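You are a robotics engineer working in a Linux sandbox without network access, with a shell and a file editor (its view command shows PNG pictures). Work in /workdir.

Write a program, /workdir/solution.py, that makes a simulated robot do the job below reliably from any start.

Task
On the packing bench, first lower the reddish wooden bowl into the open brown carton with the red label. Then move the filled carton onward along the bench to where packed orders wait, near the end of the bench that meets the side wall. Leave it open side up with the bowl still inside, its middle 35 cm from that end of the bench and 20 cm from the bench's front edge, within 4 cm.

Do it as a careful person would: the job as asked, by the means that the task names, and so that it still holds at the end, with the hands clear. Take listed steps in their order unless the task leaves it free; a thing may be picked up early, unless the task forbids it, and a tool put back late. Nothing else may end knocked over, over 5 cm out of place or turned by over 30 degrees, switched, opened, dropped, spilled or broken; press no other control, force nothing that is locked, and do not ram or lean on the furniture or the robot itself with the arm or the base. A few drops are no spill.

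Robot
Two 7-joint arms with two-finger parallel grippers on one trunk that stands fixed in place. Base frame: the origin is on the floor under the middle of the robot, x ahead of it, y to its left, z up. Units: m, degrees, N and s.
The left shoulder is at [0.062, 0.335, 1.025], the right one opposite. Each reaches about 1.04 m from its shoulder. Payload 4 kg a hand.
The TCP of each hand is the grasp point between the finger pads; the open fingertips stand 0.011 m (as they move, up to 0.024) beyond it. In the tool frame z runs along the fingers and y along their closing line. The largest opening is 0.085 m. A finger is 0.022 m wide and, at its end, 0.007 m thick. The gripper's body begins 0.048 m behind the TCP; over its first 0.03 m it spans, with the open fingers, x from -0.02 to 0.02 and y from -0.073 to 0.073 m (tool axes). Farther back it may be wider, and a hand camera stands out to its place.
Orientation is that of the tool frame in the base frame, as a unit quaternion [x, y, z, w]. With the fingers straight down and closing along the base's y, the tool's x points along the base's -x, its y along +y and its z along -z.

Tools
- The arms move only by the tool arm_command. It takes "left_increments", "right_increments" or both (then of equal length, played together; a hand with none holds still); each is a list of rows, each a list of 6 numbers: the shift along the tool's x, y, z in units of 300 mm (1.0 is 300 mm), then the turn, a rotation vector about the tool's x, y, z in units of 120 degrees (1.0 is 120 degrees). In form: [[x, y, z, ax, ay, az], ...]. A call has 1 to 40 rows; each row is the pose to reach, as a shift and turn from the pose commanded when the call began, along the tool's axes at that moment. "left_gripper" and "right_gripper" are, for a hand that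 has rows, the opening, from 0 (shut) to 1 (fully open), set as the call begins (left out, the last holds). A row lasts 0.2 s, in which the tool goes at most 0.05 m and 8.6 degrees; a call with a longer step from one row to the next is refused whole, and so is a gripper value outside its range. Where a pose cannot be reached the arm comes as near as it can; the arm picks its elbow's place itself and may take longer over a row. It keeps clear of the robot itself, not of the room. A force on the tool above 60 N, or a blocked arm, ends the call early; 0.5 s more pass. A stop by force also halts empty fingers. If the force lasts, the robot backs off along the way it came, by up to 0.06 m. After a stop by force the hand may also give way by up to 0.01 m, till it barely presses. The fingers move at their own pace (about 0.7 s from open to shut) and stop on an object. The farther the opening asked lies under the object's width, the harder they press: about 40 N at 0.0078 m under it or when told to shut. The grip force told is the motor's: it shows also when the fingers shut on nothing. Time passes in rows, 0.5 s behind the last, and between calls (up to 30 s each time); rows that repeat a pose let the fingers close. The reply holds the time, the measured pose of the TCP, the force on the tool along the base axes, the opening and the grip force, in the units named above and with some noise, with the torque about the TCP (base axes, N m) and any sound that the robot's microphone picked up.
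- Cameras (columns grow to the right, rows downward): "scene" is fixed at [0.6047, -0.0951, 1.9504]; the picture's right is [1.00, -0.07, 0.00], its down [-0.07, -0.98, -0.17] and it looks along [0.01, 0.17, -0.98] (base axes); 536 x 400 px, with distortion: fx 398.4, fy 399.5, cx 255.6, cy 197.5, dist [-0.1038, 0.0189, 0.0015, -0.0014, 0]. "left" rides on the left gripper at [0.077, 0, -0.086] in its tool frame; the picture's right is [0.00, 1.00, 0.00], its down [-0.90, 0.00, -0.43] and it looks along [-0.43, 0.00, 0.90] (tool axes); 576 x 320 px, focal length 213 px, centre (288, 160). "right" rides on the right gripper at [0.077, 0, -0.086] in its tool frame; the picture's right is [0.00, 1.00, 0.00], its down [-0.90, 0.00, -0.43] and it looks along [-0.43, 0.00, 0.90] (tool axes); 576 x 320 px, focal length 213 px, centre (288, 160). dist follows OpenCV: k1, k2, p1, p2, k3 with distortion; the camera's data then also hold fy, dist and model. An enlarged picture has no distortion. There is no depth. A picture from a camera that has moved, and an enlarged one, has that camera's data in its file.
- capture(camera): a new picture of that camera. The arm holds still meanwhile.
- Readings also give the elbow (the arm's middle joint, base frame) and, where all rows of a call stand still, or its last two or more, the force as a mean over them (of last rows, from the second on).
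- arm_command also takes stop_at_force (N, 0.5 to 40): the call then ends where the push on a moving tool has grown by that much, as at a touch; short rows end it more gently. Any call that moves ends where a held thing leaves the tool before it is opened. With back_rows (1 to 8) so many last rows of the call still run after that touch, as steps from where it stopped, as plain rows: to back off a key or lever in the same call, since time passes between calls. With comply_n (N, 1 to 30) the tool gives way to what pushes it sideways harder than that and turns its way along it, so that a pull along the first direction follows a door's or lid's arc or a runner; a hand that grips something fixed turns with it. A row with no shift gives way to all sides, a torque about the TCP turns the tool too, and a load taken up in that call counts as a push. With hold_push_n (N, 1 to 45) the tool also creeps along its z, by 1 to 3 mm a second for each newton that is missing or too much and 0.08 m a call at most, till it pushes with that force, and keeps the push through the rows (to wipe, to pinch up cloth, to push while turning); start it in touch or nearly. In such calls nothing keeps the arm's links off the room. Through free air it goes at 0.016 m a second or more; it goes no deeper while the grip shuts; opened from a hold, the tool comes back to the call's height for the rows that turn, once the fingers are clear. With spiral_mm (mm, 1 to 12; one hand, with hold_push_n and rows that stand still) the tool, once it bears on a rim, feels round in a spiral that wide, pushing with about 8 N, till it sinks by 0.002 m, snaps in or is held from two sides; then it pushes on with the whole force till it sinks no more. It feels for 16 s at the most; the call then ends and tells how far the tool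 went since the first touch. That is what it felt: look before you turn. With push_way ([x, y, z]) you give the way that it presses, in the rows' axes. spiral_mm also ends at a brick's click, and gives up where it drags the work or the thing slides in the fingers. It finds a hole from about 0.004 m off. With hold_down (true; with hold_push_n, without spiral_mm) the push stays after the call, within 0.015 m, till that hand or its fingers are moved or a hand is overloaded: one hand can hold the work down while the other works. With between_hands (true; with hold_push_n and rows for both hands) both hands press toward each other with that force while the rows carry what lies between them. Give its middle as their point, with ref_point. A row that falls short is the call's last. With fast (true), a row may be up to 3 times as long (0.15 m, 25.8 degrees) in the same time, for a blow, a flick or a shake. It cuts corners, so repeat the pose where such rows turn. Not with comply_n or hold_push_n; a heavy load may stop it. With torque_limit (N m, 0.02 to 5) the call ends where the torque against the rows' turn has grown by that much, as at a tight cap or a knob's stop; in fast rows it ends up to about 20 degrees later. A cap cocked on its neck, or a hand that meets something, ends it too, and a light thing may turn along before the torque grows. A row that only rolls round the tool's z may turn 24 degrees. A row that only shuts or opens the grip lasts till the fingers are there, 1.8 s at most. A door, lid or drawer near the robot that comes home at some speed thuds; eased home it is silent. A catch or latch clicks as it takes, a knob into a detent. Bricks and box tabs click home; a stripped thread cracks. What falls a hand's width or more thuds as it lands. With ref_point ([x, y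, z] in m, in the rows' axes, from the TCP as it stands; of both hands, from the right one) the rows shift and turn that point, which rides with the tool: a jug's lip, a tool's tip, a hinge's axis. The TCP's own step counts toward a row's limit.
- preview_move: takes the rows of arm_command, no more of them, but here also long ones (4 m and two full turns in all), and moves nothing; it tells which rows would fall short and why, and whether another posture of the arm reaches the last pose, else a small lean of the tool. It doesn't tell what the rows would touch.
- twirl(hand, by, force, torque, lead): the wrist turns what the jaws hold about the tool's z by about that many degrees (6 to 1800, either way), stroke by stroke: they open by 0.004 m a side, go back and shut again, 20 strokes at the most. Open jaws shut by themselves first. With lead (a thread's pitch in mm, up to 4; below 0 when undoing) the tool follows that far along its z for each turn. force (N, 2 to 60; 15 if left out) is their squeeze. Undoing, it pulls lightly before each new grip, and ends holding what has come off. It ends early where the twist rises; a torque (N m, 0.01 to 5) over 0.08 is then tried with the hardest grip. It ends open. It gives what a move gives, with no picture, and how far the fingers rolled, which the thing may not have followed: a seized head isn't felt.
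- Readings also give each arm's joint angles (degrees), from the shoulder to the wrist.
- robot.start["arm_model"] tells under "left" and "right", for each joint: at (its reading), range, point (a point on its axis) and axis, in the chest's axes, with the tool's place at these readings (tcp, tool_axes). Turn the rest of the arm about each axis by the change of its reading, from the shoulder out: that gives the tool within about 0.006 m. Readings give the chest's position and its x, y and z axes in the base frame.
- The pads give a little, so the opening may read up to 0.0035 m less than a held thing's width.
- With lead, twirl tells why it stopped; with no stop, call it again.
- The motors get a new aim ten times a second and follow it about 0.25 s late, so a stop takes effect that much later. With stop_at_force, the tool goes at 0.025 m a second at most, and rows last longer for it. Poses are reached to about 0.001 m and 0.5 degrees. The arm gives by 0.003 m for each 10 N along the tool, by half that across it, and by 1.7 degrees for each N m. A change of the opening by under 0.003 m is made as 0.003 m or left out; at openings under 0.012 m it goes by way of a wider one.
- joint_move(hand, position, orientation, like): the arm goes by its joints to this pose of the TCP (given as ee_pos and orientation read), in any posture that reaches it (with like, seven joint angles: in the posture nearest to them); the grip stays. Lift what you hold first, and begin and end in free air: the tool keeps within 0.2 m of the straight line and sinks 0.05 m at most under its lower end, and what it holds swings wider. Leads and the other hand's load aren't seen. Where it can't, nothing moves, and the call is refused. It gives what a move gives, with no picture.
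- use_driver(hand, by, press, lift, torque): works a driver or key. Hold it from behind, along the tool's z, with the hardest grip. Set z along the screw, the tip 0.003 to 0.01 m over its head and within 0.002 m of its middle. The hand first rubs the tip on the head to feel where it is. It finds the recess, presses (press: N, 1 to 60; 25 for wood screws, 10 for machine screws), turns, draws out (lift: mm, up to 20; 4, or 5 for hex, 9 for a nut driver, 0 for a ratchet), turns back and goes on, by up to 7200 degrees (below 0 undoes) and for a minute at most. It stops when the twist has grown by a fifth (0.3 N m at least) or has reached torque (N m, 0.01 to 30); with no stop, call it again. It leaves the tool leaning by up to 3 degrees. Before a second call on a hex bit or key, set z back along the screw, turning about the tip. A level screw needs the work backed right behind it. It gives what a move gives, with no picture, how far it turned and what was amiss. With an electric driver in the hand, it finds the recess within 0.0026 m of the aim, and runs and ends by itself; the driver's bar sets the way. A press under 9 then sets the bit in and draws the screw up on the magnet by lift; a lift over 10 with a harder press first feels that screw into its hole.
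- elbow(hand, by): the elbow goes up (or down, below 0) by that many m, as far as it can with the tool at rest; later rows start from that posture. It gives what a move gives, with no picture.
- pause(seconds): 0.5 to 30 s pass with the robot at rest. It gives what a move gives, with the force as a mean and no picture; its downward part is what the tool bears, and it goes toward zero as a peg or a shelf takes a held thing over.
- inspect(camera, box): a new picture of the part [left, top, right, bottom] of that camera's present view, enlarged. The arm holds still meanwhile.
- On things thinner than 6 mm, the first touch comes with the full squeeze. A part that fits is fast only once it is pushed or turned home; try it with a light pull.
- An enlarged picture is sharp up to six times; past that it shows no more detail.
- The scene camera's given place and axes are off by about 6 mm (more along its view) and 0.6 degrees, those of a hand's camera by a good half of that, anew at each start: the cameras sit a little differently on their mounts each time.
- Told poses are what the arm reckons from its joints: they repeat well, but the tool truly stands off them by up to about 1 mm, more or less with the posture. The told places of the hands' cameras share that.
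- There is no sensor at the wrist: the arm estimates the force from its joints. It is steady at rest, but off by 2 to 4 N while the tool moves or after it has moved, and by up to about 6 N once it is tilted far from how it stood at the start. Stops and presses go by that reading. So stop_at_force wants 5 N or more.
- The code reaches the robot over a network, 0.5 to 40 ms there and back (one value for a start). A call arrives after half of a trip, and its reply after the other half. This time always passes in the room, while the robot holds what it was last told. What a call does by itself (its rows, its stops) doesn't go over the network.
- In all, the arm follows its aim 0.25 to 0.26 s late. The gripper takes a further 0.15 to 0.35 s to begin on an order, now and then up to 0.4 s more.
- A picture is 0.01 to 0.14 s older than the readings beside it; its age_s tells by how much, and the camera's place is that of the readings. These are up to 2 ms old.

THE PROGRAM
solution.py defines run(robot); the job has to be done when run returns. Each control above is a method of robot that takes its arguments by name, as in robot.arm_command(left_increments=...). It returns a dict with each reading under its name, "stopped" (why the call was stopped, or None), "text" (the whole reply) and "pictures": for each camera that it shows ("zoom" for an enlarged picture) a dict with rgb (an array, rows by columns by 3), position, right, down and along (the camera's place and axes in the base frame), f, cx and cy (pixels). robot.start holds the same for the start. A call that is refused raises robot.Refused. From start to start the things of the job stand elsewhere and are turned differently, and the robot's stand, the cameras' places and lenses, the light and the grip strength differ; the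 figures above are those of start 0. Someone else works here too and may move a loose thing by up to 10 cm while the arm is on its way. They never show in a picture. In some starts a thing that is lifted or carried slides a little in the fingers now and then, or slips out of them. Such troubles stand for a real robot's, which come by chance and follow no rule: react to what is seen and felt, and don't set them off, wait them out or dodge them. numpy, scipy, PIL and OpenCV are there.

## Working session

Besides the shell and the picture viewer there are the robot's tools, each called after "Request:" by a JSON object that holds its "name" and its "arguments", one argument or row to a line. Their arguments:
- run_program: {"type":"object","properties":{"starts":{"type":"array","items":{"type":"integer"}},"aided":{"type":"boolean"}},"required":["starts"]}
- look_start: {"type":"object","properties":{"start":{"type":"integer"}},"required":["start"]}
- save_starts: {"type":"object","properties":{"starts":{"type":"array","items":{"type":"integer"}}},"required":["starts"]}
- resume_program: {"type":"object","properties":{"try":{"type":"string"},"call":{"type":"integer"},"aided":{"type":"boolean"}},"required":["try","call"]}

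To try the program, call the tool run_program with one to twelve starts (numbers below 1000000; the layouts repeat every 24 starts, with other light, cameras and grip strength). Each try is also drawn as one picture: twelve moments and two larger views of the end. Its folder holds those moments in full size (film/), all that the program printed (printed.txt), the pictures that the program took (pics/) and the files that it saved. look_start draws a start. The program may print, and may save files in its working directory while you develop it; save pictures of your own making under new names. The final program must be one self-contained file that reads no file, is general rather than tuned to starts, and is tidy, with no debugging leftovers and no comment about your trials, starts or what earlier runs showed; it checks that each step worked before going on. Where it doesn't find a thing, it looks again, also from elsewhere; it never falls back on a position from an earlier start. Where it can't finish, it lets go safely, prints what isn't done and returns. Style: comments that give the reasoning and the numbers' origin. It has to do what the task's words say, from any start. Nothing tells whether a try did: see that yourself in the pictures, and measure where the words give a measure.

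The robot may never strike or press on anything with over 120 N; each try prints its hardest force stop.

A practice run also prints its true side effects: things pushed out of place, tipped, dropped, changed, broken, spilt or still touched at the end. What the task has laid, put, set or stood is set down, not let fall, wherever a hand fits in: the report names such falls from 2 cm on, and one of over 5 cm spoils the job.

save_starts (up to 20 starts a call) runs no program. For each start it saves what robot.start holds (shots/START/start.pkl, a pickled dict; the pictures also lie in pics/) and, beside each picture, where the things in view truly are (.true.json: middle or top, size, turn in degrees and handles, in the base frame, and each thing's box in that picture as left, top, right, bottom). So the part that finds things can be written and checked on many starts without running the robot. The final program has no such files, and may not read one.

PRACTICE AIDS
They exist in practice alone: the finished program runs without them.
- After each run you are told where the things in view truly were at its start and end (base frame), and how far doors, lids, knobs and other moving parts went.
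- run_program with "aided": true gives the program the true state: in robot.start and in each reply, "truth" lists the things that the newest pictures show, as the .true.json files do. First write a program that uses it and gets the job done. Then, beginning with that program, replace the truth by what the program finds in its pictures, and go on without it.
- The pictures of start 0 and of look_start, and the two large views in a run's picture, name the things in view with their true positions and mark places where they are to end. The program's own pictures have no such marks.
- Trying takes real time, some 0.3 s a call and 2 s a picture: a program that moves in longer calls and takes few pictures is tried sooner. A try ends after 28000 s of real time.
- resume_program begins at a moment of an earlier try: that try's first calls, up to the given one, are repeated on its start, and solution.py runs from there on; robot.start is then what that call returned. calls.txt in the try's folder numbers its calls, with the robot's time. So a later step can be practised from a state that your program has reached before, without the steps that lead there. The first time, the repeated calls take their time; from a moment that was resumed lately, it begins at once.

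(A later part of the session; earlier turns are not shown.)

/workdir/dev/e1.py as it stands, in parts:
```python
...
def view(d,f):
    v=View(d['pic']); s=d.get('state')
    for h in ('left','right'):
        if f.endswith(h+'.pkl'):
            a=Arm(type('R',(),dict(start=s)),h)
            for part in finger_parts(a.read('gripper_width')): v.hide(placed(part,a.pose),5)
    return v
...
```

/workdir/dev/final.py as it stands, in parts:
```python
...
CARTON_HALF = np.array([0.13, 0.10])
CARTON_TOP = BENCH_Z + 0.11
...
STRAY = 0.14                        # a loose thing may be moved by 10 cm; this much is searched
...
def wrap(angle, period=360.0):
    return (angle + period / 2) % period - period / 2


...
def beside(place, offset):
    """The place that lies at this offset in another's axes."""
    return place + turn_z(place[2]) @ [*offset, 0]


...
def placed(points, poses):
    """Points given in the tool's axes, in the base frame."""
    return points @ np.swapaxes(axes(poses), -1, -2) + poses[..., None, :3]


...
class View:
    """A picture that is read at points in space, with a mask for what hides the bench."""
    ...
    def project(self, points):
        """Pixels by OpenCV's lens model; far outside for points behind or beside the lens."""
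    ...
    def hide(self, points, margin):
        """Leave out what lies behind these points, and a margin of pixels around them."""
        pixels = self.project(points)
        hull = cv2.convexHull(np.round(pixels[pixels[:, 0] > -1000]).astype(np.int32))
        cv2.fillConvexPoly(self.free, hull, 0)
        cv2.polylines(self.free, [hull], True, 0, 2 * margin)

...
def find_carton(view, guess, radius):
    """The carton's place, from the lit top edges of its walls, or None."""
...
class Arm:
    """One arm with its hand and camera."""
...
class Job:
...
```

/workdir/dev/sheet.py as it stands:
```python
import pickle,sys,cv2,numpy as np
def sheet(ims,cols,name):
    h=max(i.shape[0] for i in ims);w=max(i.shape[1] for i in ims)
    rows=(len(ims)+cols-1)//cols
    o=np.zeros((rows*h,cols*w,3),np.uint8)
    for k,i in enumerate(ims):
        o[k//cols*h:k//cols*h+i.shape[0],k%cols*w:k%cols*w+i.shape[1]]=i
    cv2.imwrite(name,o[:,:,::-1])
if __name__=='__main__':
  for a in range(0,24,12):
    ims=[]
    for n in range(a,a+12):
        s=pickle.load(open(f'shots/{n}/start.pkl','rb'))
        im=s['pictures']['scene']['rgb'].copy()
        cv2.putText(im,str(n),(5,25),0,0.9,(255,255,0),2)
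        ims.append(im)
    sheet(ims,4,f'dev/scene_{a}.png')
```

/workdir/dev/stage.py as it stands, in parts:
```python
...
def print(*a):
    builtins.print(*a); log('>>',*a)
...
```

Request:
{"name": "run_program", "arguments": {
  "starts": [132,133,134,135,136,137,138,139,140,141,142,143]
}}

```text
start 132: the program ran to its end; ended at 92 s after 43 calls; force stops 0; side effects: none; picture: runs/014_start132/film.png
truly, at the start (base frame, m): finished cherry bowl middle [0.896, -0.075, 0.904], turned -141.0 degrees; shipping carton middle [0.794, 0.221, 0.935], turned -143.0 degrees; packing bench top [0.88, 0.13, 0.88], turned -90.0 degrees
truly, at the end (base frame, m): finished cherry bowl middle [0.795, -0.203, 0.908], turned -90.0 degrees; shipping carton middle [0.778, -0.197, 0.935], turned -142.0 degrees; packing bench top [0.88, 0.13, 0.88], turned -90.0 degrees
truly, parts that move: parcel scale switch turns from 0 (shut) to 50 (open) degrees: 0 at the start, 0 to 0 on the way, 0 at the end; parcel scale pan slides from 0 (shut) to 12 (open) mm: -0 at the start, -0 to -0 on the way, -0 at the end
Done: the bowl is in the carton, which stands 0.4 cm from its place.

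start 133: the program ran to its end; ended at 112 s after 58 calls; force stops 0; side effects: none; picture: runs/014_start133/film.png
truly, at the start (base frame, m): finished cherry bowl middle [0.785, -0.028, 0.904], turned -20.0 degrees; shipping carton middle [0.846, 0.257, 0.935], turned 136.0 degrees; packing bench top [0.88, 0.08, 0.88], turned -90.0 degrees
truly, at the end (base frame, m): finished cherry bowl middle [0.798, -0.248, 0.908], turned -167.0 degrees; shipping carton middle [0.774, -0.253, 0.935], turned 136.0 degrees; packing bench top [0.88, 0.08, 0.88], turned -90.0 degrees
truly, parts that move: parcel scale switch turns from 0 (shut) to 50 (open) degrees: 0 at the start, 0 to 0 on the way, 0 at the end; parcel scale pan slides from 0 (shut) to 12 (open) mm: -0 at the start, -0 to -0 on the way, -0 at the end
The wall to grip is not between the fingers; looking again.
Done: the bowl is in the carton, which stands 0.2 cm from its place.

start 134: the program ran to its end; ended at 93 s after 43 calls; force stops 0; side effects: none; picture: runs/014_start134/film.png
truly, at the start (base frame, m): finished cherry bowl middle [0.801, -0.067, 0.904], turned 160.0 degrees; shipping carton middle [0.907, 0.271, 0.935], turned -123.0 degrees; packing bench top [0.93, 0.13, 0.88], turned -90.0 degrees
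truly, at the end (base frame, m): finished cherry bowl middle [0.844, -0.184, 0.908], turned 163.0 degrees; shipping carton middle [0.823, -0.188, 0.935], turned -136.0 degrees; packing bench top [0.93, 0.13, 0.88], turned -90.0 degrees
truly, parts that move: parcel scale switch turns from 0 (shut) to 50 (open) degrees: 0 at the start, 0 to 0 on the way, 0 at the end; parcel scale pan slides from 0 (shut) to 12 (open) mm: -0 at the start, -0 to -0 on the way, -0 at the end
Done: the bowl is in the carton, which stands 0.1 cm from its place.

start 135: the program ran to its end; ended at 93 s after 43 calls; force stops 0; side effects: none; picture: runs/014_start135/film.png
truly, at the start (base frame, m): finished cherry bowl middle [0.739, 0.043, 0.904], turned -46.0 degrees; shipping carton middle [0.778, 0.369, 0.935], turned -101.0 degrees; packing bench top [0.83, 0.18, 0.88], turned -90.0 degrees
truly, at the end (base frame, m): finished cherry bowl middle [0.729, -0.133, 0.908], turned -24.0 degrees; shipping carton middle [0.725, -0.148, 0.935], turned -100.0 degrees; packing bench top [0.83, 0.18, 0.88], turned -90.0 degrees
truly, parts that move: parcel scale switch turns from 0 (shut) to 50 (open) degrees: 0 at the start, 0 to 0 on the way, 0 at the end; parcel scale pan slides from 0 (shut) to 12 (open) mm: -0 at the start, -0 to -0 on the way, -0 at the end
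Done: the bowl is in the carton, which stands 0.5 cm from its place.

start 136: the program ran to its end; ended at 94 s after 46 calls; force stops 0; side effects: none; picture: runs/014_start136/film.png
truly, at the start (base frame, m): finished cherry bowl middle [0.789, 0.115, 0.904], turned -164.0 degrees; shipping carton middle [0.847, 0.352, 0.935], turned 6.0 degrees; packing bench top [0.88, 0.18, 0.88], turned -90.0 degrees
truly, at the end (base frame, m): finished cherry bowl middle [0.762, -0.162, 0.908], turned 178.0 degrees; shipping carton middle [0.777, -0.15, 0.935], turned 6.0 degrees; packing bench top [0.88, 0.18, 0.88], turned -90.0 degrees
truly, parts that move: parcel scale switch turns from 0 (shut) to 50 (open) degrees: 0 at the start, 0 to 0 on the way, 0 at the end; parcel scale pan slides from 0 (shut) to 12 (open) mm: -0 at the start, -0 to -0 on the way, -0 at the end
The carton is no longer where it was; following it.
Done: the bowl is in the carton, which stands 0.1 cm from its place.

start 137: the program ran to its end; ended at 90 s after 43 calls; force stops 0; side effects: none; picture: runs/014_start137/film.png
truly, at the start (base frame, m): finished cherry bowl middle [0.83, -0.078, 0.904], turned -19.0 degrees; shipping carton middle [0.735, 0.216, 0.935], turned 112.0 degrees; packing bench top [0.93, 0.13, 0.88], turned -90.0 degrees
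truly, at the end (base frame, m): finished cherry bowl middle [0.818, -0.198, 0.908], turned 42.0 degrees; shipping carton middle [0.825, -0.208, 0.935], turned 97.0 degrees; packing bench top [0.93, 0.13, 0.88], turned -90.0 degrees
truly, parts that move: parcel scale switch turns from 0 (shut) to 50 (open) degrees: 0 at the start, 0 to 0 on the way, 0 at the end
Done: the bowl is in the carton, which stands 0.2 cm from its place.

start 138: the program ran to its end; ended at 115 s after 57 calls; force stops 0; side effects: none; picture: runs/014_start138/film.png
truly, at the start (base frame, m): finished cherry bowl middle [0.698, -0.032, 0.904], turned 99.0 degrees; shipping carton middle [0.859, 0.271, 0.935], turned 29.0 degrees; packing bench top [0.88, 0.13, 0.88], turned -90.0 degrees
truly, at the end (base frame, m): finished cherry bowl middle [0.795, -0.207, 0.908], turned 130.0 degrees; shipping carton middle [0.774, -0.197, 0.935], turned 29.0 degrees; packing bench top [0.88, 0.13, 0.88], turned -90.0 degrees
truly, parts that move: parcel scale switch turns from 0 (shut) to 50 (open) degrees: 0 at the start, 0 to 0 on the way, 0 at the end; parcel scale pan slides from 0 (shut) to 12 (open) mm: -0 at the start, -0 to -0 on the way, -0 at the end
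The wall to grip is not between the fingers; looking again.
Done: the bowl is in the carton, which stands 0.4 cm from its place.

start 139: the program ran to its end; ended at 92 s after 43 calls; force stops 0; side effects: none; picture: runs/014_start139/film.png
truly, at the start (base frame, m): finished cherry bowl middle [0.859, -0.077, 0.904], turned -23.0 degrees; shipping carton middle [0.826, 0.236, 0.935], turned 62.0 degrees; packing bench top [0.88, 0.13, 0.88], turned -90.0 degrees
truly, at the end (base frame, m): finished cherry bowl middle [0.792, -0.189, 0.908], turned 14.0 degrees; shipping carton middle [0.777, -0.197, 0.935], turned 62.0 degrees; packing bench top [0.88, 0.13, 0.88], turned -90.0 degrees
truly, parts that move: parcel scale switch turns from 0 (shut) to 50 (open) degrees: 0 at the start, 0 to 0 on the way, 0 at the end; parcel scale pan slides from 0 (shut) to 12 (open) mm: -0 at the start, -0 to -0 on the way, -0 at the end
Done: the bowl is in the carton, which stands 0.0 cm from its place.

start 140: the program ran to its end; ended at 93 s after 43 calls; force stops 0; side effects: none; picture: runs/014_start140/film.png
truly, at the start (base frame, m): finished cherry bowl middle [0.779, 0.015, 0.904], turned 134.0 degrees; shipping carton middle [0.858, 0.313, 0.935], turned -108.0 degrees; packing bench top [0.93, 0.18, 0.88], turned -90.0 degrees
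truly, at the end (base frame, m): finished cherry bowl middle [0.848, -0.135, 0.908], turned 180.0 degrees; shipping carton middle [0.831, -0.159, 0.935], turned -107.0 degrees; packing bench top [0.93, 0.18, 0.88], turned -90.0 degrees
truly, parts that move: parcel scale switch turns from 0 (shut) to 50 (open) degrees: 0 at the start, 0 to 0 on the way, 0 at the end; parcel scale pan slides from 0 (shut) to 12 (open) mm: -0 at the start, -0 to -0 on the way, -0 at the end
Done: the bowl is in the carton, which stands 0.8 cm from its place.

start 141: the program ran to its end; ended at 89 s after 43 calls; force stops 0; side effects: none; picture: runs/014_start141/film.png
truly, at the start (base frame, m): finished cherry bowl middle [0.766, -0.073, 0.904], turned 20.0 degrees; shipping carton middle [0.681, 0.154, 0.935], turned 2.0 degrees; packing bench top [0.88, 0.13, 0.88], turned -90.0 degrees
truly, at the end (base frame, m): finished cherry bowl middle [0.803, -0.199, 0.908], turned 48.0 degrees; shipping carton middle [0.782, -0.193, 0.935], turned 2.0 degrees; packing bench top [0.88, 0.13, 0.88], turned -90.0 degrees
truly, parts that move: parcel scale switch turns from 0 (shut) to 50 (open) degrees: 0 at the start, 0 to 0 on the way, 0 at the end
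Done: the bowl is in the carton, which stands 0.1 cm from its place.

start 142: the program ran to its end; ended at 115 s after 57 calls; force stops 0; side effects: none; picture: runs/014_start142/film.png
truly, at the start (base frame, m): finished cherry bowl middle [0.764, -0.123, 0.904], turned 12.0 degrees; shipping carton middle [0.838, 0.245, 0.935], turned -14.0 degrees; packing bench top [0.88, 0.08, 0.88], turned -90.0 degrees
truly, at the end (base frame, m): finished cherry bowl middle [0.805, -0.26, 0.908], turned 37.0 degrees; shipping carton middle [0.78, -0.252, 0.935], turned -14.0 degrees; packing bench top [0.88, 0.08, 0.88], turned -90.0 degrees
truly, parts that move: parcel scale switch turns from 0 (shut) to 50 (open) degrees: 0 at the start, 0 to 0 on the way, 0 at the end; parcel scale pan slides from 0 (shut) to 12 (open) mm: -0 at the start, -0 to -0 on the way, -0 at the end
The wall to grip is not between the fingers; looking again.
Done: the bowl is in the carton, which stands 0.1 cm from its place.

start 143: the program ran to its end; ended at 132 s after 69 calls; force stops 0; side effects: none; picture: runs/014_start143/film.png
truly, at the start (base frame, m): finished cherry bowl middle [0.702, -0.023, 0.904], turned 165.0 degrees; shipping carton middle [0.744, 0.342, 0.935], turned -24.0 degrees; packing bench top [0.88, 0.18, 0.88], turned -90.0 degrees
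truly, at the end (base frame, m): finished cherry bowl middle [0.805, -0.159, 0.908], turned -147.0 degrees; shipping carton middle [0.782, -0.152, 0.935], turned -24.0 degrees; packing bench top [0.88, 0.18, 0.88], turned -90.0 degrees
truly, parts that move: parcel scale switch turns from 0 (shut) to 50 (open) degrees: 0 at the start, 0 to 0 on the way, 0 at the end; parcel scale pan slides from 0 (shut) to 12 (open) mm: -0 at the start, -0 to -0 on the way, -0 at the end
The bowl has slipped out of the fingers.
The wall to grip is not between the fingers; looking again.
Done: the bowl is in the carton, which stands 0.4 cm from its place.
```

View /workdir/runs/014_start143/film.png

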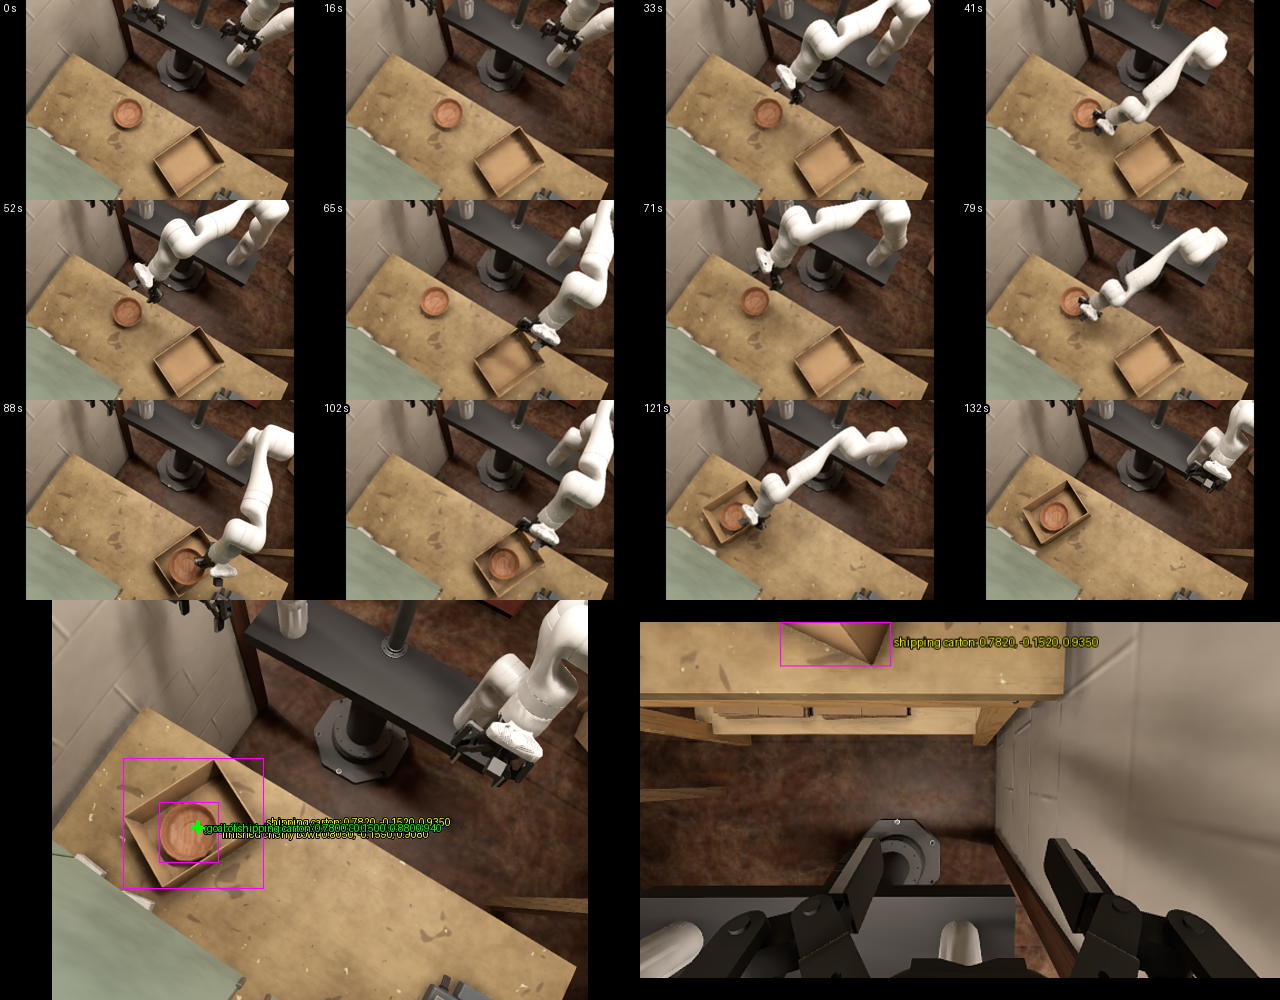

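```bash
cd /workdir && cat dev/film.py; for s in 143 136 133; do echo == $s; cut -c1-170 runs/014_start$s/calls.txt | head -80; ls runs/014_start$s/pics | grep png | tr '\n' ' '; done
```

```text
import sys,glob,cv2,numpy as np
sys.path.insert(0,'dev')
from sheet import sheet
run=glob.glob('runs/'+sys.argv[1])[0]; a=int(sys.argv[2]) if len(sys.argv)>2 else 1; b=int(sys.argv[3]) if len(sys.argv)>3 else 999
ims=[]
for f in sorted(glob.glob(run+'/pics/*.png')):
    n=int(f.split('/')[-1][:3])
    if not a<=n<=b: continue
    im=cv2.imread(f)[:,:,::-1].copy()
    if im.shape[0]>320: im=cv2.resize(im,None,fx=0.8,fy=0.8)
    im=cv2.resize(im,None,fx=0.7,fy=0.7,interpolation=cv2.INTER_AREA)
    cv2.putText(im,f.split('/')[-1][:-4],(5,20),0,0.6,(255,255,0),2); ims.append(im)
sheet(ims,4,sys.argv[4] if len(sys.argv)>4 else 'dev/a.png')
== 143
1 7.9 s joint_move
2 9.4 s arm_command
3 9.4 s capture
4 12.6 s arm_command
5 12.6 s capture
6 16.0 s arm_command
7 26.8 s joint_move
8 28.4 s arm_command
9 28.4 s capture
10 32.8 s arm_command
11 32.9 s capture
12 33.9 s capture
13 36.1 s arm_command
14 37.5 s arm_command
15 37.5 s capture
16 40.9 s arm_command
17 40.9 s capture
18 42.7 s arm_command
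19 44.0 s arm_command
20 46.6 s arm_command
21 46.6 s capture
22 51.2 s arm_command
23 51.2 s capture
24 52.5 s capture
25 55.3 s arm_command
26 56.7 s arm_command
27 56.7 s capture
28 60.0 s arm_command
29 60.1 s capture
30 61.2 s arm_command
31 62.8 s arm_command
32 65.5 s arm_command
33 65.5 s capture
34 69.5 s arm_command
35 69.5 s capture
36 70.7 s arm_command
37 70.8 s capture
38 71.9 s capture
39 74.6 s arm_command
40 75.9 s arm_command
41 76.0 s capture
42 79.5 s arm_command
43 79.5 s capture
44 81.7 s arm_command
45 83.6 s arm_command
46 87.9 s arm_command
47 88.0 s capture
48 88.0 s capture
49 94.7 s arm_command
50 97.0 s arm_command
51 99.4 s arm_command
52 101.8 s arm_command
53 101.9 s capture
54 104.2 s arm_command
55 104.3 s capture
56 106.2 s arm_command
57 107.1 s arm_command
58 107.1 s capture
59 111.8 s arm_command
60 113.5 s arm_command
61 120.8 s arm_command
62 122.5 s arm_command
63 123.8 s arm_command
64 125.6 s arm_command
65 125.6 s capture
66 127.5 s arm_command
67 127.6 s capture
68 131.0 s arm_command
69 131.7 s arm_command
000_left.png 000_right.png 000_scene.png 004_right.png 006_right.png 012_left.png 015_left.png 016_scene.png 019_left.png 022_left.png 027_left.png 029_left.png 030_scene.png 033_left.png 036_left.png 041_left.png 043_left.png 046_left.png 047_scene.png 050_left.png 053_left.png 058_left.png 059_scene.png 066_left.png 068_left.png 071_left.png 080_left.png 083_left.png == 136
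1 7.9 s joint_move
2 10.1 s arm_command
3 10.1 s capture
4 13.3 s arm_command
5 13.3 s capture
6 16.9 s arm_command
7 26.7 s joint_move
8 28.8 s arm_command
9 28.8 s capture
10 31.8 s arm_command
11 31.8 s capture
12 32.5 s capture
13 34.8 s arm_command
14 36.1 s arm_command
15 36.1 s capture
16 39.5 s arm_command
17 39.5 s capture
18 41.2 s arm_command
19 43.0 s arm_command
20 46.1 s arm_command
21 46.1 s capture
22 46.2 s capture
23 47.8 s arm_command
24 47.8 s capture
25 47.9 s capture
26 54.7 s arm_command
27 56.4 s arm_command
28 58.7 s arm_command
29 61.2 s arm_command
30 61.2 s capture
31 64.2 s arm_command
32 64.2 s capture
33 65.9 s arm_command
34 66.8 s arm_command
35 66.8 s capture
36 71.4 s arm_command
37 73.3 s arm_command
38 81.3 s arm_command
39 83.8 s arm_command
40 84.9 s arm_command
41 86.8 s arm_command
42 86.8 s capture
43 89.0 s arm_command
44 89.0 s capture
45 92.5 s arm_command
46 93.9 s arm_command
000_left.png 000_right.png 000_scene.png 004_right.png 007_right.png 012_left.png 015_left.png 016_scene.png 019_left.png 022_left.png 027_left.png 028_scene.png 030_left.png 031_scene.png 038_left.png 040_left.png 044_left.png 054_left.png 056_left.png == 133
1 7.9 s joint_move
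2 9.4 s arm_command
3 9.4 s capture
4 12.4 s arm_command
5 12.4 s capture
6 15.8 s arm_command
7 26.9 s joint_move
8 28.9 s arm_command
9 28.9 s capture
10 32.1 s arm_command
11 32.1 s capture
12 32.9 s capture
13 35.8 s arm_command
14 37.1 s arm_command
15 37.1 s capture
16 40.4 s arm_command
17 40.4 s capture
18 42.3 s arm_command
19 44.0 s arm_command
20 45.7 s arm_command
21 48.0 s arm_command
22 48.0 s capture
23 51.1 s arm_command
24 51.1 s capture
25 52.3 s arm_command
26 52.3 s capture
27 53.0 s capture
28 56.1 s arm_command
29 57.6 s arm_command
30 57.6 s capture
31 61.0 s arm_command
32 61.0 s capture
33 62.9 s arm_command
34 64.8 s arm_command
35 68.5 s arm_command
36 68.5 s capture
37 68.5 s capture
38 75.8 s arm_command
39 77.3 s arm_command
40 79.6 s arm_command
41 80.9 s arm_command
42 80.9 s capture
43 83.0 s arm_command
44 83.0 s capture
45 85.3 s arm_command
46 86.2 s arm_command
47 86.2 s capture
48 90.9 s arm_command
49 92.8 s arm_command
50 100.3 s arm_command
51 102.5 s arm_command
52 103.5 s arm_command
53 105.2 s arm_command
54 105.2 s capture
55 107.3 s arm_command
56 107.3 s capture
57 111.4 s arm_command
58 112.1 s arm_command
000_left.png 000_right.png 000_scene.png 004_right.png 006_right.png 012_left.png 015_left.png 016_scene.png 019_left.png 022_left.png 028_left.png 031_left.png 033_left.png 034_scene.png 037_left.png 040_left.png 045_left.png 046_scene.png 053_left.png 055_left.png 059_left.png 068_left.png 071_left.png 
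```

```bash
cd /workdir && python3 dev/film.py 014_start143 15 47 dev/a.png && python3 dev/film.py 014_start136 12 40 dev/b.png && python3 dev/film.py 014_start133 12 40 dev/c.png
```

```text
(no output)
```

View /workdir/dev/a.png

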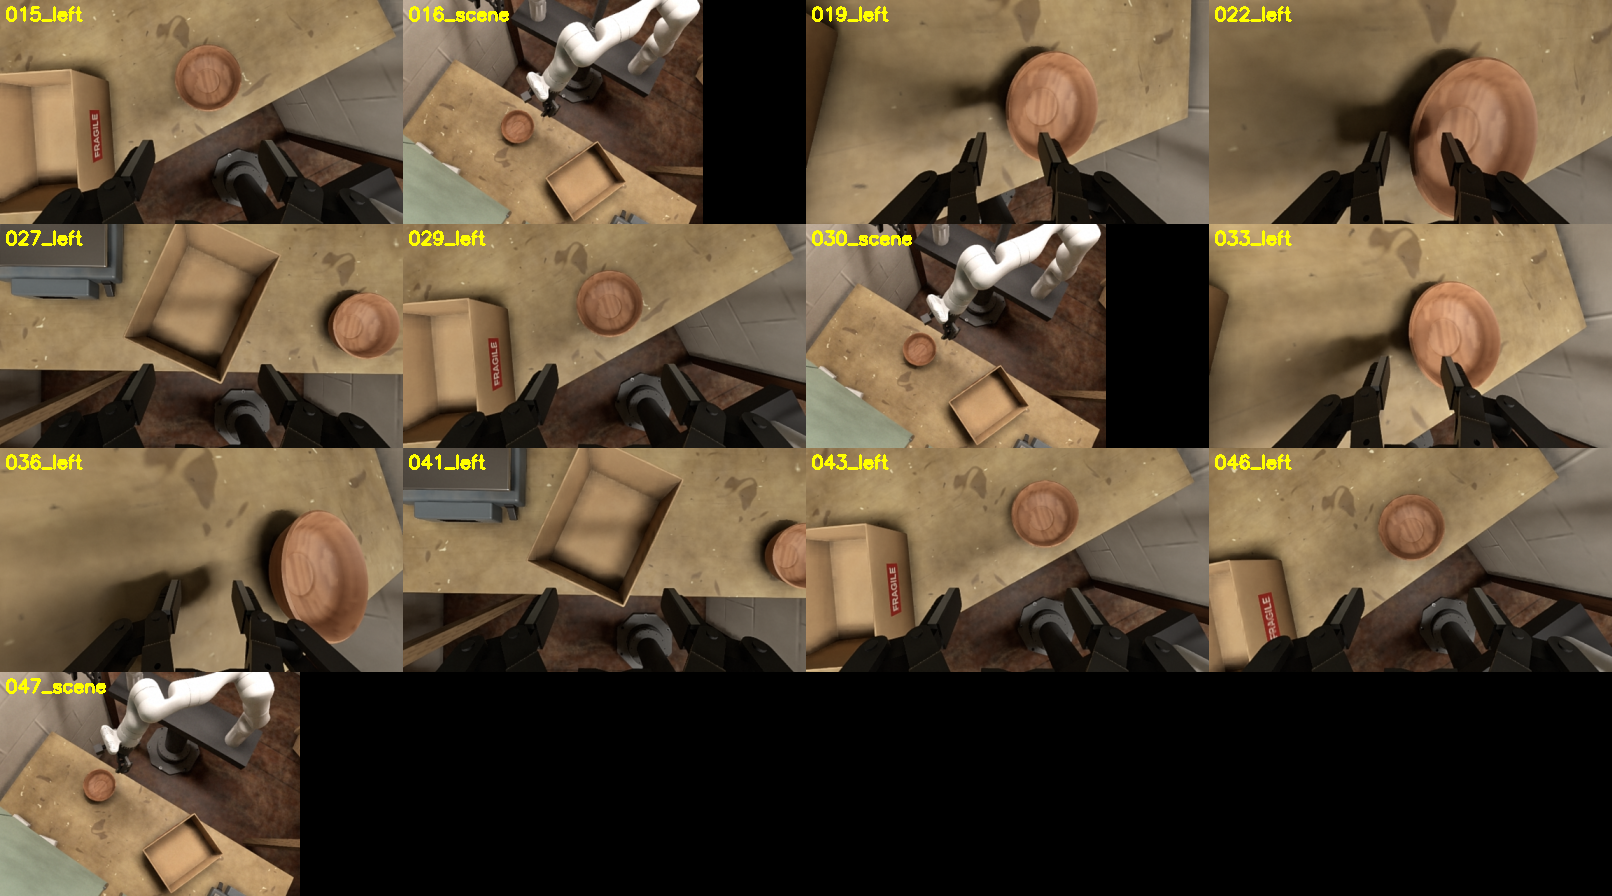

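View /workdir/dev/b.png

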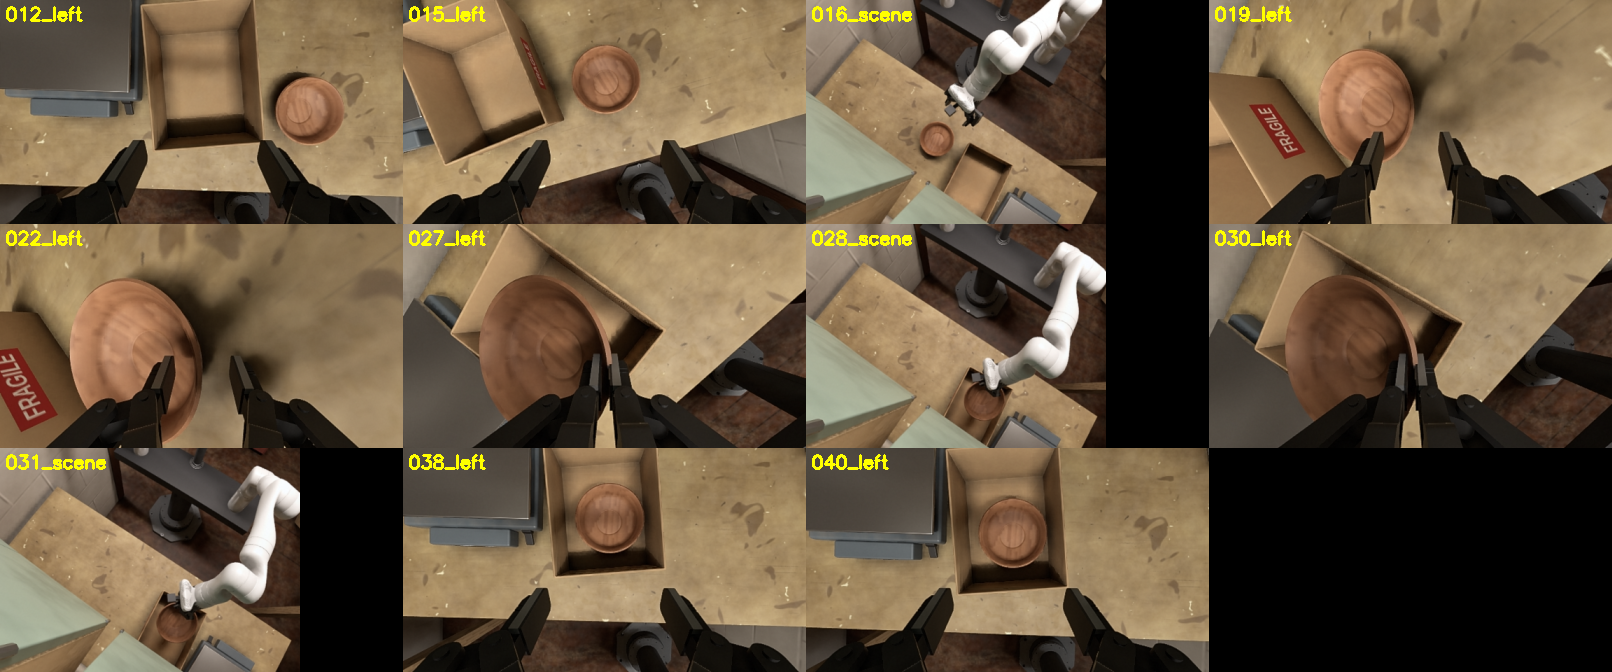

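View /workdir/dev/c.png

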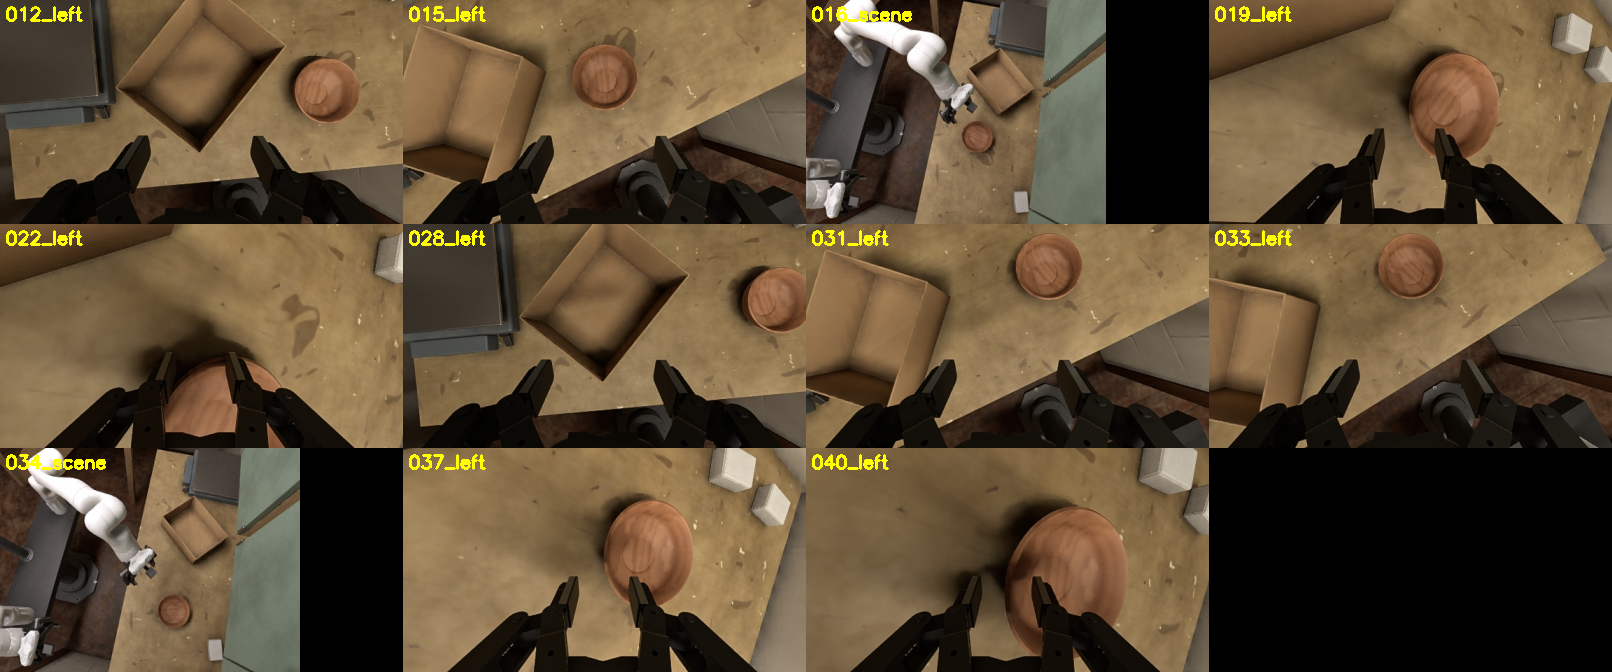

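```bash
cd /workdir && cat > dev/dbg.py <<'EOF'


# ---- development wrapper: records the views used to check the carton under the bowl
import pickle
_records = []
_under = Job.carton_under_bowl
_scene = Job.scene
def _rec(kind, view, **kw):
    _records.append(dict(kind=kind, picture=view.picture, free=view.free.copy(), **kw))
    pickle.dump(_records, open("views.pkl", "wb"))
def scene(self):
    v = _scene(self)
    _rec("scene", v, carton=None if self.carton is None else self.carton.copy(), loaded=bool(self.left.load))
    return v
Job.scene = scene
_look = Arm.look
def look(self):
    v = _look(self)
    if self.load:
        _rec("hand", v, pose=self.pose, load=placed(self.load.points, self.pose))
    return v
Arm.look = look
def under(self, scene_error):
    r = _under(self, scene_error)
    print("under", np.round(self.carton, 4), "err", np.round(scene_error, 4), "seen", None if r is None else np.round(wrap(r - self.carton, 180), 4))
    return r
Job.carton_under_bowl = under
EOF
cat dev/final.py dev/dbg.py > solution.py
```

```text
(no output)
```

Request:
{"name": "run_program", "arguments": {
  "starts": [136,129,16,40,64,14,20,18,13,1,22,4],
  "aided": true
}}

```text
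start 136: the program ran to its end; ended at 115 s after 60 calls; force stops 0; side effects: none; picture: runs/015_start136/film.png
truly, at the start (base frame, m): finished cherry bowl middle [0.789, 0.115, 0.904], turned -164.0 degrees; shipping carton middle [0.847, 0.352, 0.935], turned 6.0 degrees; packing bench top [0.88, 0.18, 0.88], turned -90.0 degrees
truly, at the end (base frame, m): finished cherry bowl middle [0.778, -0.161, 0.908], turned 171.0 degrees; shipping carton middle [0.781, -0.15, 0.935], turned 6.0 degrees; packing bench top [0.88, 0.18, 0.88], turned -90.0 degrees
truly, parts that move: parcel scale switch turns from 0 (shut) to 50 (open) degrees: 0 at the start, 0 to 0 on the way, 0 at the end; parcel scale pan slides from 0 (shut) to 12 (open) mm: -0 at the start, -0 to -0 on the way, -0 at the end
The wall to grip is not between the fingers; looking again.
under [0.8475 0.3525 6.    ] err [-0.0038 -0.0004  0.    ] seen [-2.21e-02 -2.10e-03 -6.00e+00]
The carton is no longer where it was; following it.
under [0.8254 0.3504 0.    ] err [-0.0038 -0.0004  0.    ] seen [-0.0002 -0.0002  0.    ]
Done: the bowl is in the carton, which stands 0.3 cm from its place.

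start 129: the program ran to its end; ended at 125 s after 68 calls; force stops 0; side effects: none; picture: runs/015_start129/film.png
truly, at the start (base frame, m): finished cherry bowl middle [0.796, -0.025, 0.904], turned 129.0 degrees; shipping carton middle [0.738, 0.261, 0.935], turned 165.0 degrees; packing bench top [0.88, 0.13, 0.88], turned -90.0 degrees
truly, at the end (base frame, m): finished cherry bowl middle [0.791, -0.21, 0.908], turned 130.0 degrees; shipping carton middle [0.774, -0.201, 0.935], turned 165.0 degrees; packing bench top [0.88, 0.13, 0.88], turned -90.0 degrees
truly, parts that move: parcel scale switch turns from 0 (shut) to 50 (open) degrees: 0 at the start, 0 to 0 on the way, 0 at the end; parcel scale pan slides from 0 (shut) to 12 (open) mm: -0 at the start, -0 to -0 on the way, -0 at the end
The thing to grip is no longer where it was; looking again.
The bowl has slipped out of the fingers.
under [  0.7373   0.2613 165.    ] err [-0.0031 -0.0033  0.    ] seen [-0.0001 -0.0002  0.    ]
Done: the bowl is in the carton, which stands 0.4 cm from its place.

start 16: the program ran to its end; ended at 90 s after 43 calls; force stops 0; side effects: none; picture: runs/015_start16/film.png
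truly, at the start (base frame, m): finished cherry bowl middle [0.789, 0.115, 0.904], turned -164.0 degrees; shipping carton middle [0.847, 0.352, 0.935], turned 6.0 degrees; packing bench top [0.88, 0.18, 0.88], turned -90.0 degrees
truly, at the end (base frame, m): finished cherry bowl middle [0.801, -0.154, 0.908], turned -178.0 degrees; shipping carton middle [0.781, -0.148, 0.935], turned 6.0 degrees; packing bench top [0.88, 0.18, 0.88], turned -90.0 degrees
truly, parts that move: parcel scale switch turns from 0 (shut) to 50 (open) degrees: 0 at the start, 0 to 0 on the way, 0 at the end; parcel scale pan slides from 0 (shut) to 12 (open) mm: -0 at the start, -0 to -0 on the way, -0 at the end
under [0.8425 0.3526 7.    ] err [ 0.0031 -0.0133 -2.    ] seen [-1.e-04 -0.e+00  1.e+00]
Done: the bowl is in the carton, which stands 0.2 cm from its place.

start 40: the program ran to its end; ended at 103 s after 53 calls; force stops 0; side effects: none; picture: runs/015_start40/film.png
truly, at the start (base frame, m): finished cherry bowl middle [0.789, 0.115, 0.904], turned -164.0 degrees; shipping carton middle [0.847, 0.352, 0.935], turned 6.0 degrees; packing bench top [0.88, 0.18, 0.88], turned -90.0 degrees
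truly, at the end (base frame, m): finished cherry bowl middle [0.798, -0.159, 0.908], turned -178.0 degrees; shipping carton middle [0.779, -0.158, 0.935], turned 6.0 degrees; packing bench top [0.88, 0.18, 0.88], turned -90.0 degrees
truly, parts that move: parcel scale switch turns from 0 (shut) to 50 (open) degrees: 0 at the start, 0 to 0 on the way, 0 at the end; parcel scale pan slides from 0 (shut) to 12 (open) mm: -0 at the start, -0 to -0 on the way, -0 at the end
The thing to grip is no longer where it was; looking again.
under [0.8456 0.3534 6.    ] err [5.00e-04 1.23e-02 1.00e+00] seen [-0.0001  0.0001  0.    ]
Done: the bowl is in the carton, which stands 0.2 cm from its place.

start 64: the program ran to its end; ended at 131 s after 75 calls; force stops 0; side effects: none; picture: runs/015_start64/film.png
truly, at the start (base frame, m): finished cherry bowl middle [0.789, 0.115, 0.904], turned -164.0 degrees; shipping carton middle [0.847, 0.352, 0.935], turned 6.0 degrees; packing bench top [0.88, 0.18, 0.88], turned -90.0 degrees
truly, at the end (base frame, m): finished cherry bowl middle [0.778, -0.144, 0.908], turned -178.0 degrees; shipping carton middle [0.784, -0.147, 0.935], turned 6.0 degrees; packing bench top [0.88, 0.18, 0.88], turned -90.0 degrees
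truly, parts that move: parcel scale switch turns from 0 (shut) to 50 (open) degrees: 0 at the start, 0 to 0 on the way, 0 at the end; parcel scale pan slides from 0 (shut) to 12 (open) mm: -0 at the start, -0 to -0 on the way, -0 at the end
The wall to grip is not between the fingers; looking again.
The bowl has slipped out of the fingers.
under [0.8479 0.3544 6.    ] err [ 0.0143 -0.0046  0.    ] seen [-0.0114 -0.0032  0.    ]
The carton is no longer where it was; following it.
under [0.8365 0.3512 6.    ] err [ 0.0143 -0.0046  0.    ] seen [-0.0199 -0.0021  0.    ]
The carton is no longer where it was; following it.
under [0.8166 0.3491 6.    ] err [ 0.0143 -0.0046  0.    ] seen [0. 0. 0.]
Done: the bowl is in the carton, which stands 0.2 cm from its place.

start 14: the program ran to its end; ended at 113 s after 55 calls; force stops 0; side effects: none; picture: runs/015_start14/film.png
truly, at the start (base frame, m): finished cherry bowl middle [0.801, -0.067, 0.904], turned 160.0 degrees; shipping carton middle [0.907, 0.271, 0.935], turned -123.0 degrees; packing bench top [0.93, 0.13, 0.88], turned -90.0 degrees
truly, at the end (base frame, m): finished cherry bowl middle [0.861, -0.195, 0.908], turned 172.0 degrees; shipping carton middle [0.829, -0.196, 0.935], turned -138.0 degrees; packing bench top [0.93, 0.13, 0.88], turned -90.0 degrees
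truly, parts that move: parcel scale switch turns from 0 (shut) to 50 (open) degrees: 0 at the start, 0 to 0 on the way, 0 at the end; parcel scale pan slides from 0 (shut) to 12 (open) mm: -0 at the start, -0 to -0 on the way, -0 at the end
The bowl has slipped out of the fingers.
under [ 0.9093  0.2722 57.    ] err [0.0098 0.0007 0.    ] seen [-0.0011 -0.0017  0.    ]
Done: the bowl is in the carton, which stands 0.1 cm from its place.

start 20: the program ran to its end; ended at 108 s after 57 calls; force stops 0; side effects: none; picture: runs/015_start20/film.png
truly, at the start (base frame, m): finished cherry bowl middle [0.779, 0.015, 0.904], turned 134.0 degrees; shipping carton middle [0.858, 0.313, 0.935], turned -108.0 degrees
truly, at the end (base frame, m): finished cherry bowl middle [0.846, -0.138, 0.908], turned 168.0 degrees; shipping carton middle [0.834, -0.149, 0.935], turned -107.0 degrees; packing bench top [0.93, 0.18, 0.88], turned -90.0 degrees
truly, parts that move: parcel scale switch turns from 0 (shut) to 50 (open) degrees: 0 at the start, 0 to 0 on the way, 0 at the end; parcel scale pan slides from 0 (shut) to 12 (open) mm: -0 at the start, -0 to -0 on the way, -0 at the end
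The wall to grip is not between the fingers; looking again.
under [ 0.8533  0.3155 73.    ] err [-0.0015  0.0088  0.    ] seen [0.     0.0001 0.    ]
Done: the bowl is in the carton, which stands 0.6 cm from its place.

start 18: the program ran to its end; ended at 93 s after 43 calls; force stops 0; side effects: none; picture: runs/015_start18/film.png
truly, at the start (base frame, m): finished cherry bowl middle [0.698, -0.032, 0.904], turned 99.0 degrees; shipping carton middle [0.859, 0.271, 0.935], turned 29.0 degrees; packing bench top [0.88, 0.13, 0.88], turned -90.0 degrees
truly, at the end (base frame, m): finished cherry bowl middle [0.806, -0.195, 0.908], turned 117.0 degrees; shipping carton middle [0.779, -0.193, 0.935], turned 29.0 degrees; packing bench top [0.88, 0.13, 0.88], turned -90.0 degrees
truly, parts that move: parcel scale switch turns from 0 (shut) to 50 (open) degrees: 0 at the start, 0 to 0 on the way, 0 at the end; parcel scale pan slides from 0 (shut) to 12 (open) mm: -0 at the start, -0 to -0 on the way, -0 at the end
under [ 0.8607  0.2717 29.    ] err [ 9.00e-04  1.44e-02 -1.00e+00] seen [ 2.e-04 -1.e-04  1.e+00]
Done: the bowl is in the carton, which stands 0.6 cm from its place.

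start 13: the program ran to its end; ended at 104 s after 55 calls; force stops 0; side effects: none; picture: runs/015_start13/film.png
truly, at the start (base frame, m): finished cherry bowl middle [0.785, -0.028, 0.904], turned -20.0 degrees; shipping carton middle [0.846, 0.257, 0.935], turned 136.0 degrees; packing bench top [0.88, 0.08, 0.88], turned -90.0 degrees
truly, at the end (base frame, m): finished cherry bowl middle [0.794, -0.243, 0.908], turned -15.0 degrees; shipping carton middle [0.779, -0.251, 0.935], turned 136.0 degrees; packing bench top [0.88, 0.08, 0.88], turned -90.0 degrees
truly, parts that move: parcel scale switch turns from 0 (shut) to 50 (open) degrees: 0 at the start, 0 to 0 on the way, 0 at the end; parcel scale pan slides from 0 (shut) to 12 (open) mm: -0 at the start, -0 to -0 on the way, -0 at the end
The bowl has slipped out of the fingers.
under [  0.8448   0.2614 136.    ] err [0.0015 0.0042 0.    ] seen [-0.0014 -0.0015  1.    ]
Done: the bowl is in the carton, which stands 0.2 cm from its place.

start 1: the program ran to its end; ended at 110 s after 55 calls; force stops 0; side effects: none; picture: runs/015_start1/film.png
truly, at the start (base frame, m): finished cherry bowl middle [0.899, -0.076, 0.904], turned -102.0 degrees; shipping carton middle [0.852, 0.156, 0.935], turned 177.0 degrees; packing bench top [0.88, 0.13, 0.88], turned -90.0 degrees
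truly, at the end (base frame, m): finished cherry bowl middle [0.779, -0.209, 0.908], turned -90.0 degrees; shipping carton middle [0.772, -0.198, 0.935], turned 177.0 degrees; packing bench top [0.88, 0.13, 0.88], turned -90.0 degrees
truly, parts that move: parcel scale switch turns from 0 (shut) to 50 (open) degrees: 0 at the start, 0 to 0 on the way, 0 at the end; parcel scale pan slides from 0 (shut) to 12 (open) mm: -0 at the start, -0 to -0 on the way, -0 at the end
The bowl has slipped out of the fingers.
under [8.521e-01 1.556e-01 1.770e+02] err [ 7.4e-03 -3.0e-04  1.0e+00] seen [-1.7e-03 -5.0e-04 -1.0e+00]
Done: the bowl is in the carton, which stands 0.4 cm from its place.

start 22: the program ran to its end; ended at 109 s after 53 calls; force stops 0; side effects: none; picture: runs/015_start22/film.png
truly, at the start (base frame, m): finished cherry bowl middle [0.764, -0.123, 0.904], turned 12.0 degrees; shipping carton middle [0.838, 0.245, 0.935], turned -14.0 degrees; packing bench top [0.88, 0.08, 0.88], turned -90.0 degrees
truly, at the end (base frame, m): finished cherry bowl middle [0.799, -0.262, 0.908], turned -3.0 degrees; shipping carton middle [0.781, -0.25, 0.935], turned -14.0 degrees; packing bench top [0.88, 0.08, 0.88], turned -90.0 degrees
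truly, parts that move: parcel scale switch turns from 0 (shut) to 50 (open) degrees: 0 at the start, 0 to 0 on the way, 0 at the end; parcel scale pan slides from 0 (shut) to 12 (open) mm: -0 at the start, -0 to -0 on the way, -0 at the end
The thing to grip is no longer where it was; looking again.
under [  0.8385   0.2453 166.    ] err [-0.0031  0.0047  1.    ] seen [-0.0023 -0.0013 -1.    ]
Done: the bowl is in the carton, which stands 0.1 cm from its place.

start 4: the program ran to its end; ended at 108 s after 57 calls; force stops 0; side effects: none; picture: runs/015_start4/film.png
truly, at the start (base frame, m): finished cherry bowl middle [0.849, 0.016, 0.904], turned 31.0 degrees; shipping carton middle [0.803, 0.329, 0.935], turned 131.0 degrees; packing bench top [0.88, 0.18, 0.88], turned -90.0 degrees
truly, at the end (base frame, m): finished cherry bowl middle [0.795, -0.156, 0.908], turned 49.0 degrees; shipping carton middle [0.782, -0.15, 0.935], turned 131.0 degrees; packing bench top [0.88, 0.18, 0.88], turned -90.0 degrees
truly, parts that move: parcel scale switch turns from 0 (shut) to 50 (open) degrees: 0 at the start, 0 to 0 on the way, 0 at the end; parcel scale pan slides from 0 (shut) to 12 (open) mm: -0 at the start, -0 to -0 on the way, -0 at the end
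The wall to grip is not between the fingers; looking again.
under [  0.8023   0.3218 131.    ] err [0.0014 0.0013 1.    ] seen [-0.0016 -0.0014  0.    ]
Done: the bowl is in the carton, which stands 0.8 cm from its place.
```

```bash
cd /workdir && cp dev/final.py solution.py && cat > dev/u1.py <<'EOF'
import sys,pickle; sys.path.insert(0,'.'); sys.path.insert(0,'dev')
from solution import *
from sheet import sheet
np.set_printoptions(precision=4,suppress=True,linewidth=200)
def mk(r):
    v=View(r['picture']); v.free=r['free'].copy()
    if r['kind']=='hand': v.hide(r['load'],10)
    return v
def rect(c,z=CARTON_TOP):
    return np.array([[*beside(c,CARTON_HALF*s)[:2],z] for s in ((1,1),(1,-1),(-1,-1),(-1,1))])
if __name__=='__main__':
    ims=[]
    for run in sys.argv[1:]:
        R=pickle.load(open(f'runs/{run}/views.pkl','rb'))
        c0=[r['carton'] for r in R if r['kind']=='scene'][0]
        for r in R[-5:]:
            v=mk(r); im=v.picture['rgb'].copy(); im[v.free==0]=im[v.free==0]//2+np.array([0,0,90],np.uint8)
            f=find_carton(v,c0,STRAY); print(run,r['kind'],None if f is None else wrap(f-c0,180))
            k=3 if r['kind']=='scene' else 1
            im=cv2.resize(im,None,fx=k,fy=k,interpolation=cv2.INTER_CUBIC)
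            if f is not None: cv2.polylines(im,[np.round((v.project(rect(f))+.5)*k).astype(np.int32)],True,(0,255,0),1)
            if k==3:
                p=((v.project(np.r_[c0[:2],CARTON_TOP][None])[0])*k).astype(int)
                im=cv2.copyMakeBorder(im,300,300,300,300,0)[p[1]+140:p[1]+460,p[0]+12:p[0]+588]
            ims.append(im)
    sheet(ims,3,'dev/a.png')
EOF
python3 dev/u1.py 015_start64 015_start136
```

```text
015_start64 scene [-0.0166 -0.0096  0.    ]
015_start64 hand [ 0.0043 -0.0022  0.    ]
015_start64 scene [-0.0166 -0.0096  0.    ]
015_start64 hand [ 0.0029 -0.0024  0.    ]
015_start64 scene [-0.0166 -0.0096  0.    ]
015_start136 scene [-0.0197 -0.0021  0.    ]
015_start136 hand [-0.0186 -0.002   0.    ]
015_start136 scene [-0.044  -0.0042 -6.    ]
015_start136 hand [-0.0199 -0.0021  0.    ]
015_start136 scene [-0.044  -0.0042 -6.    ]
```

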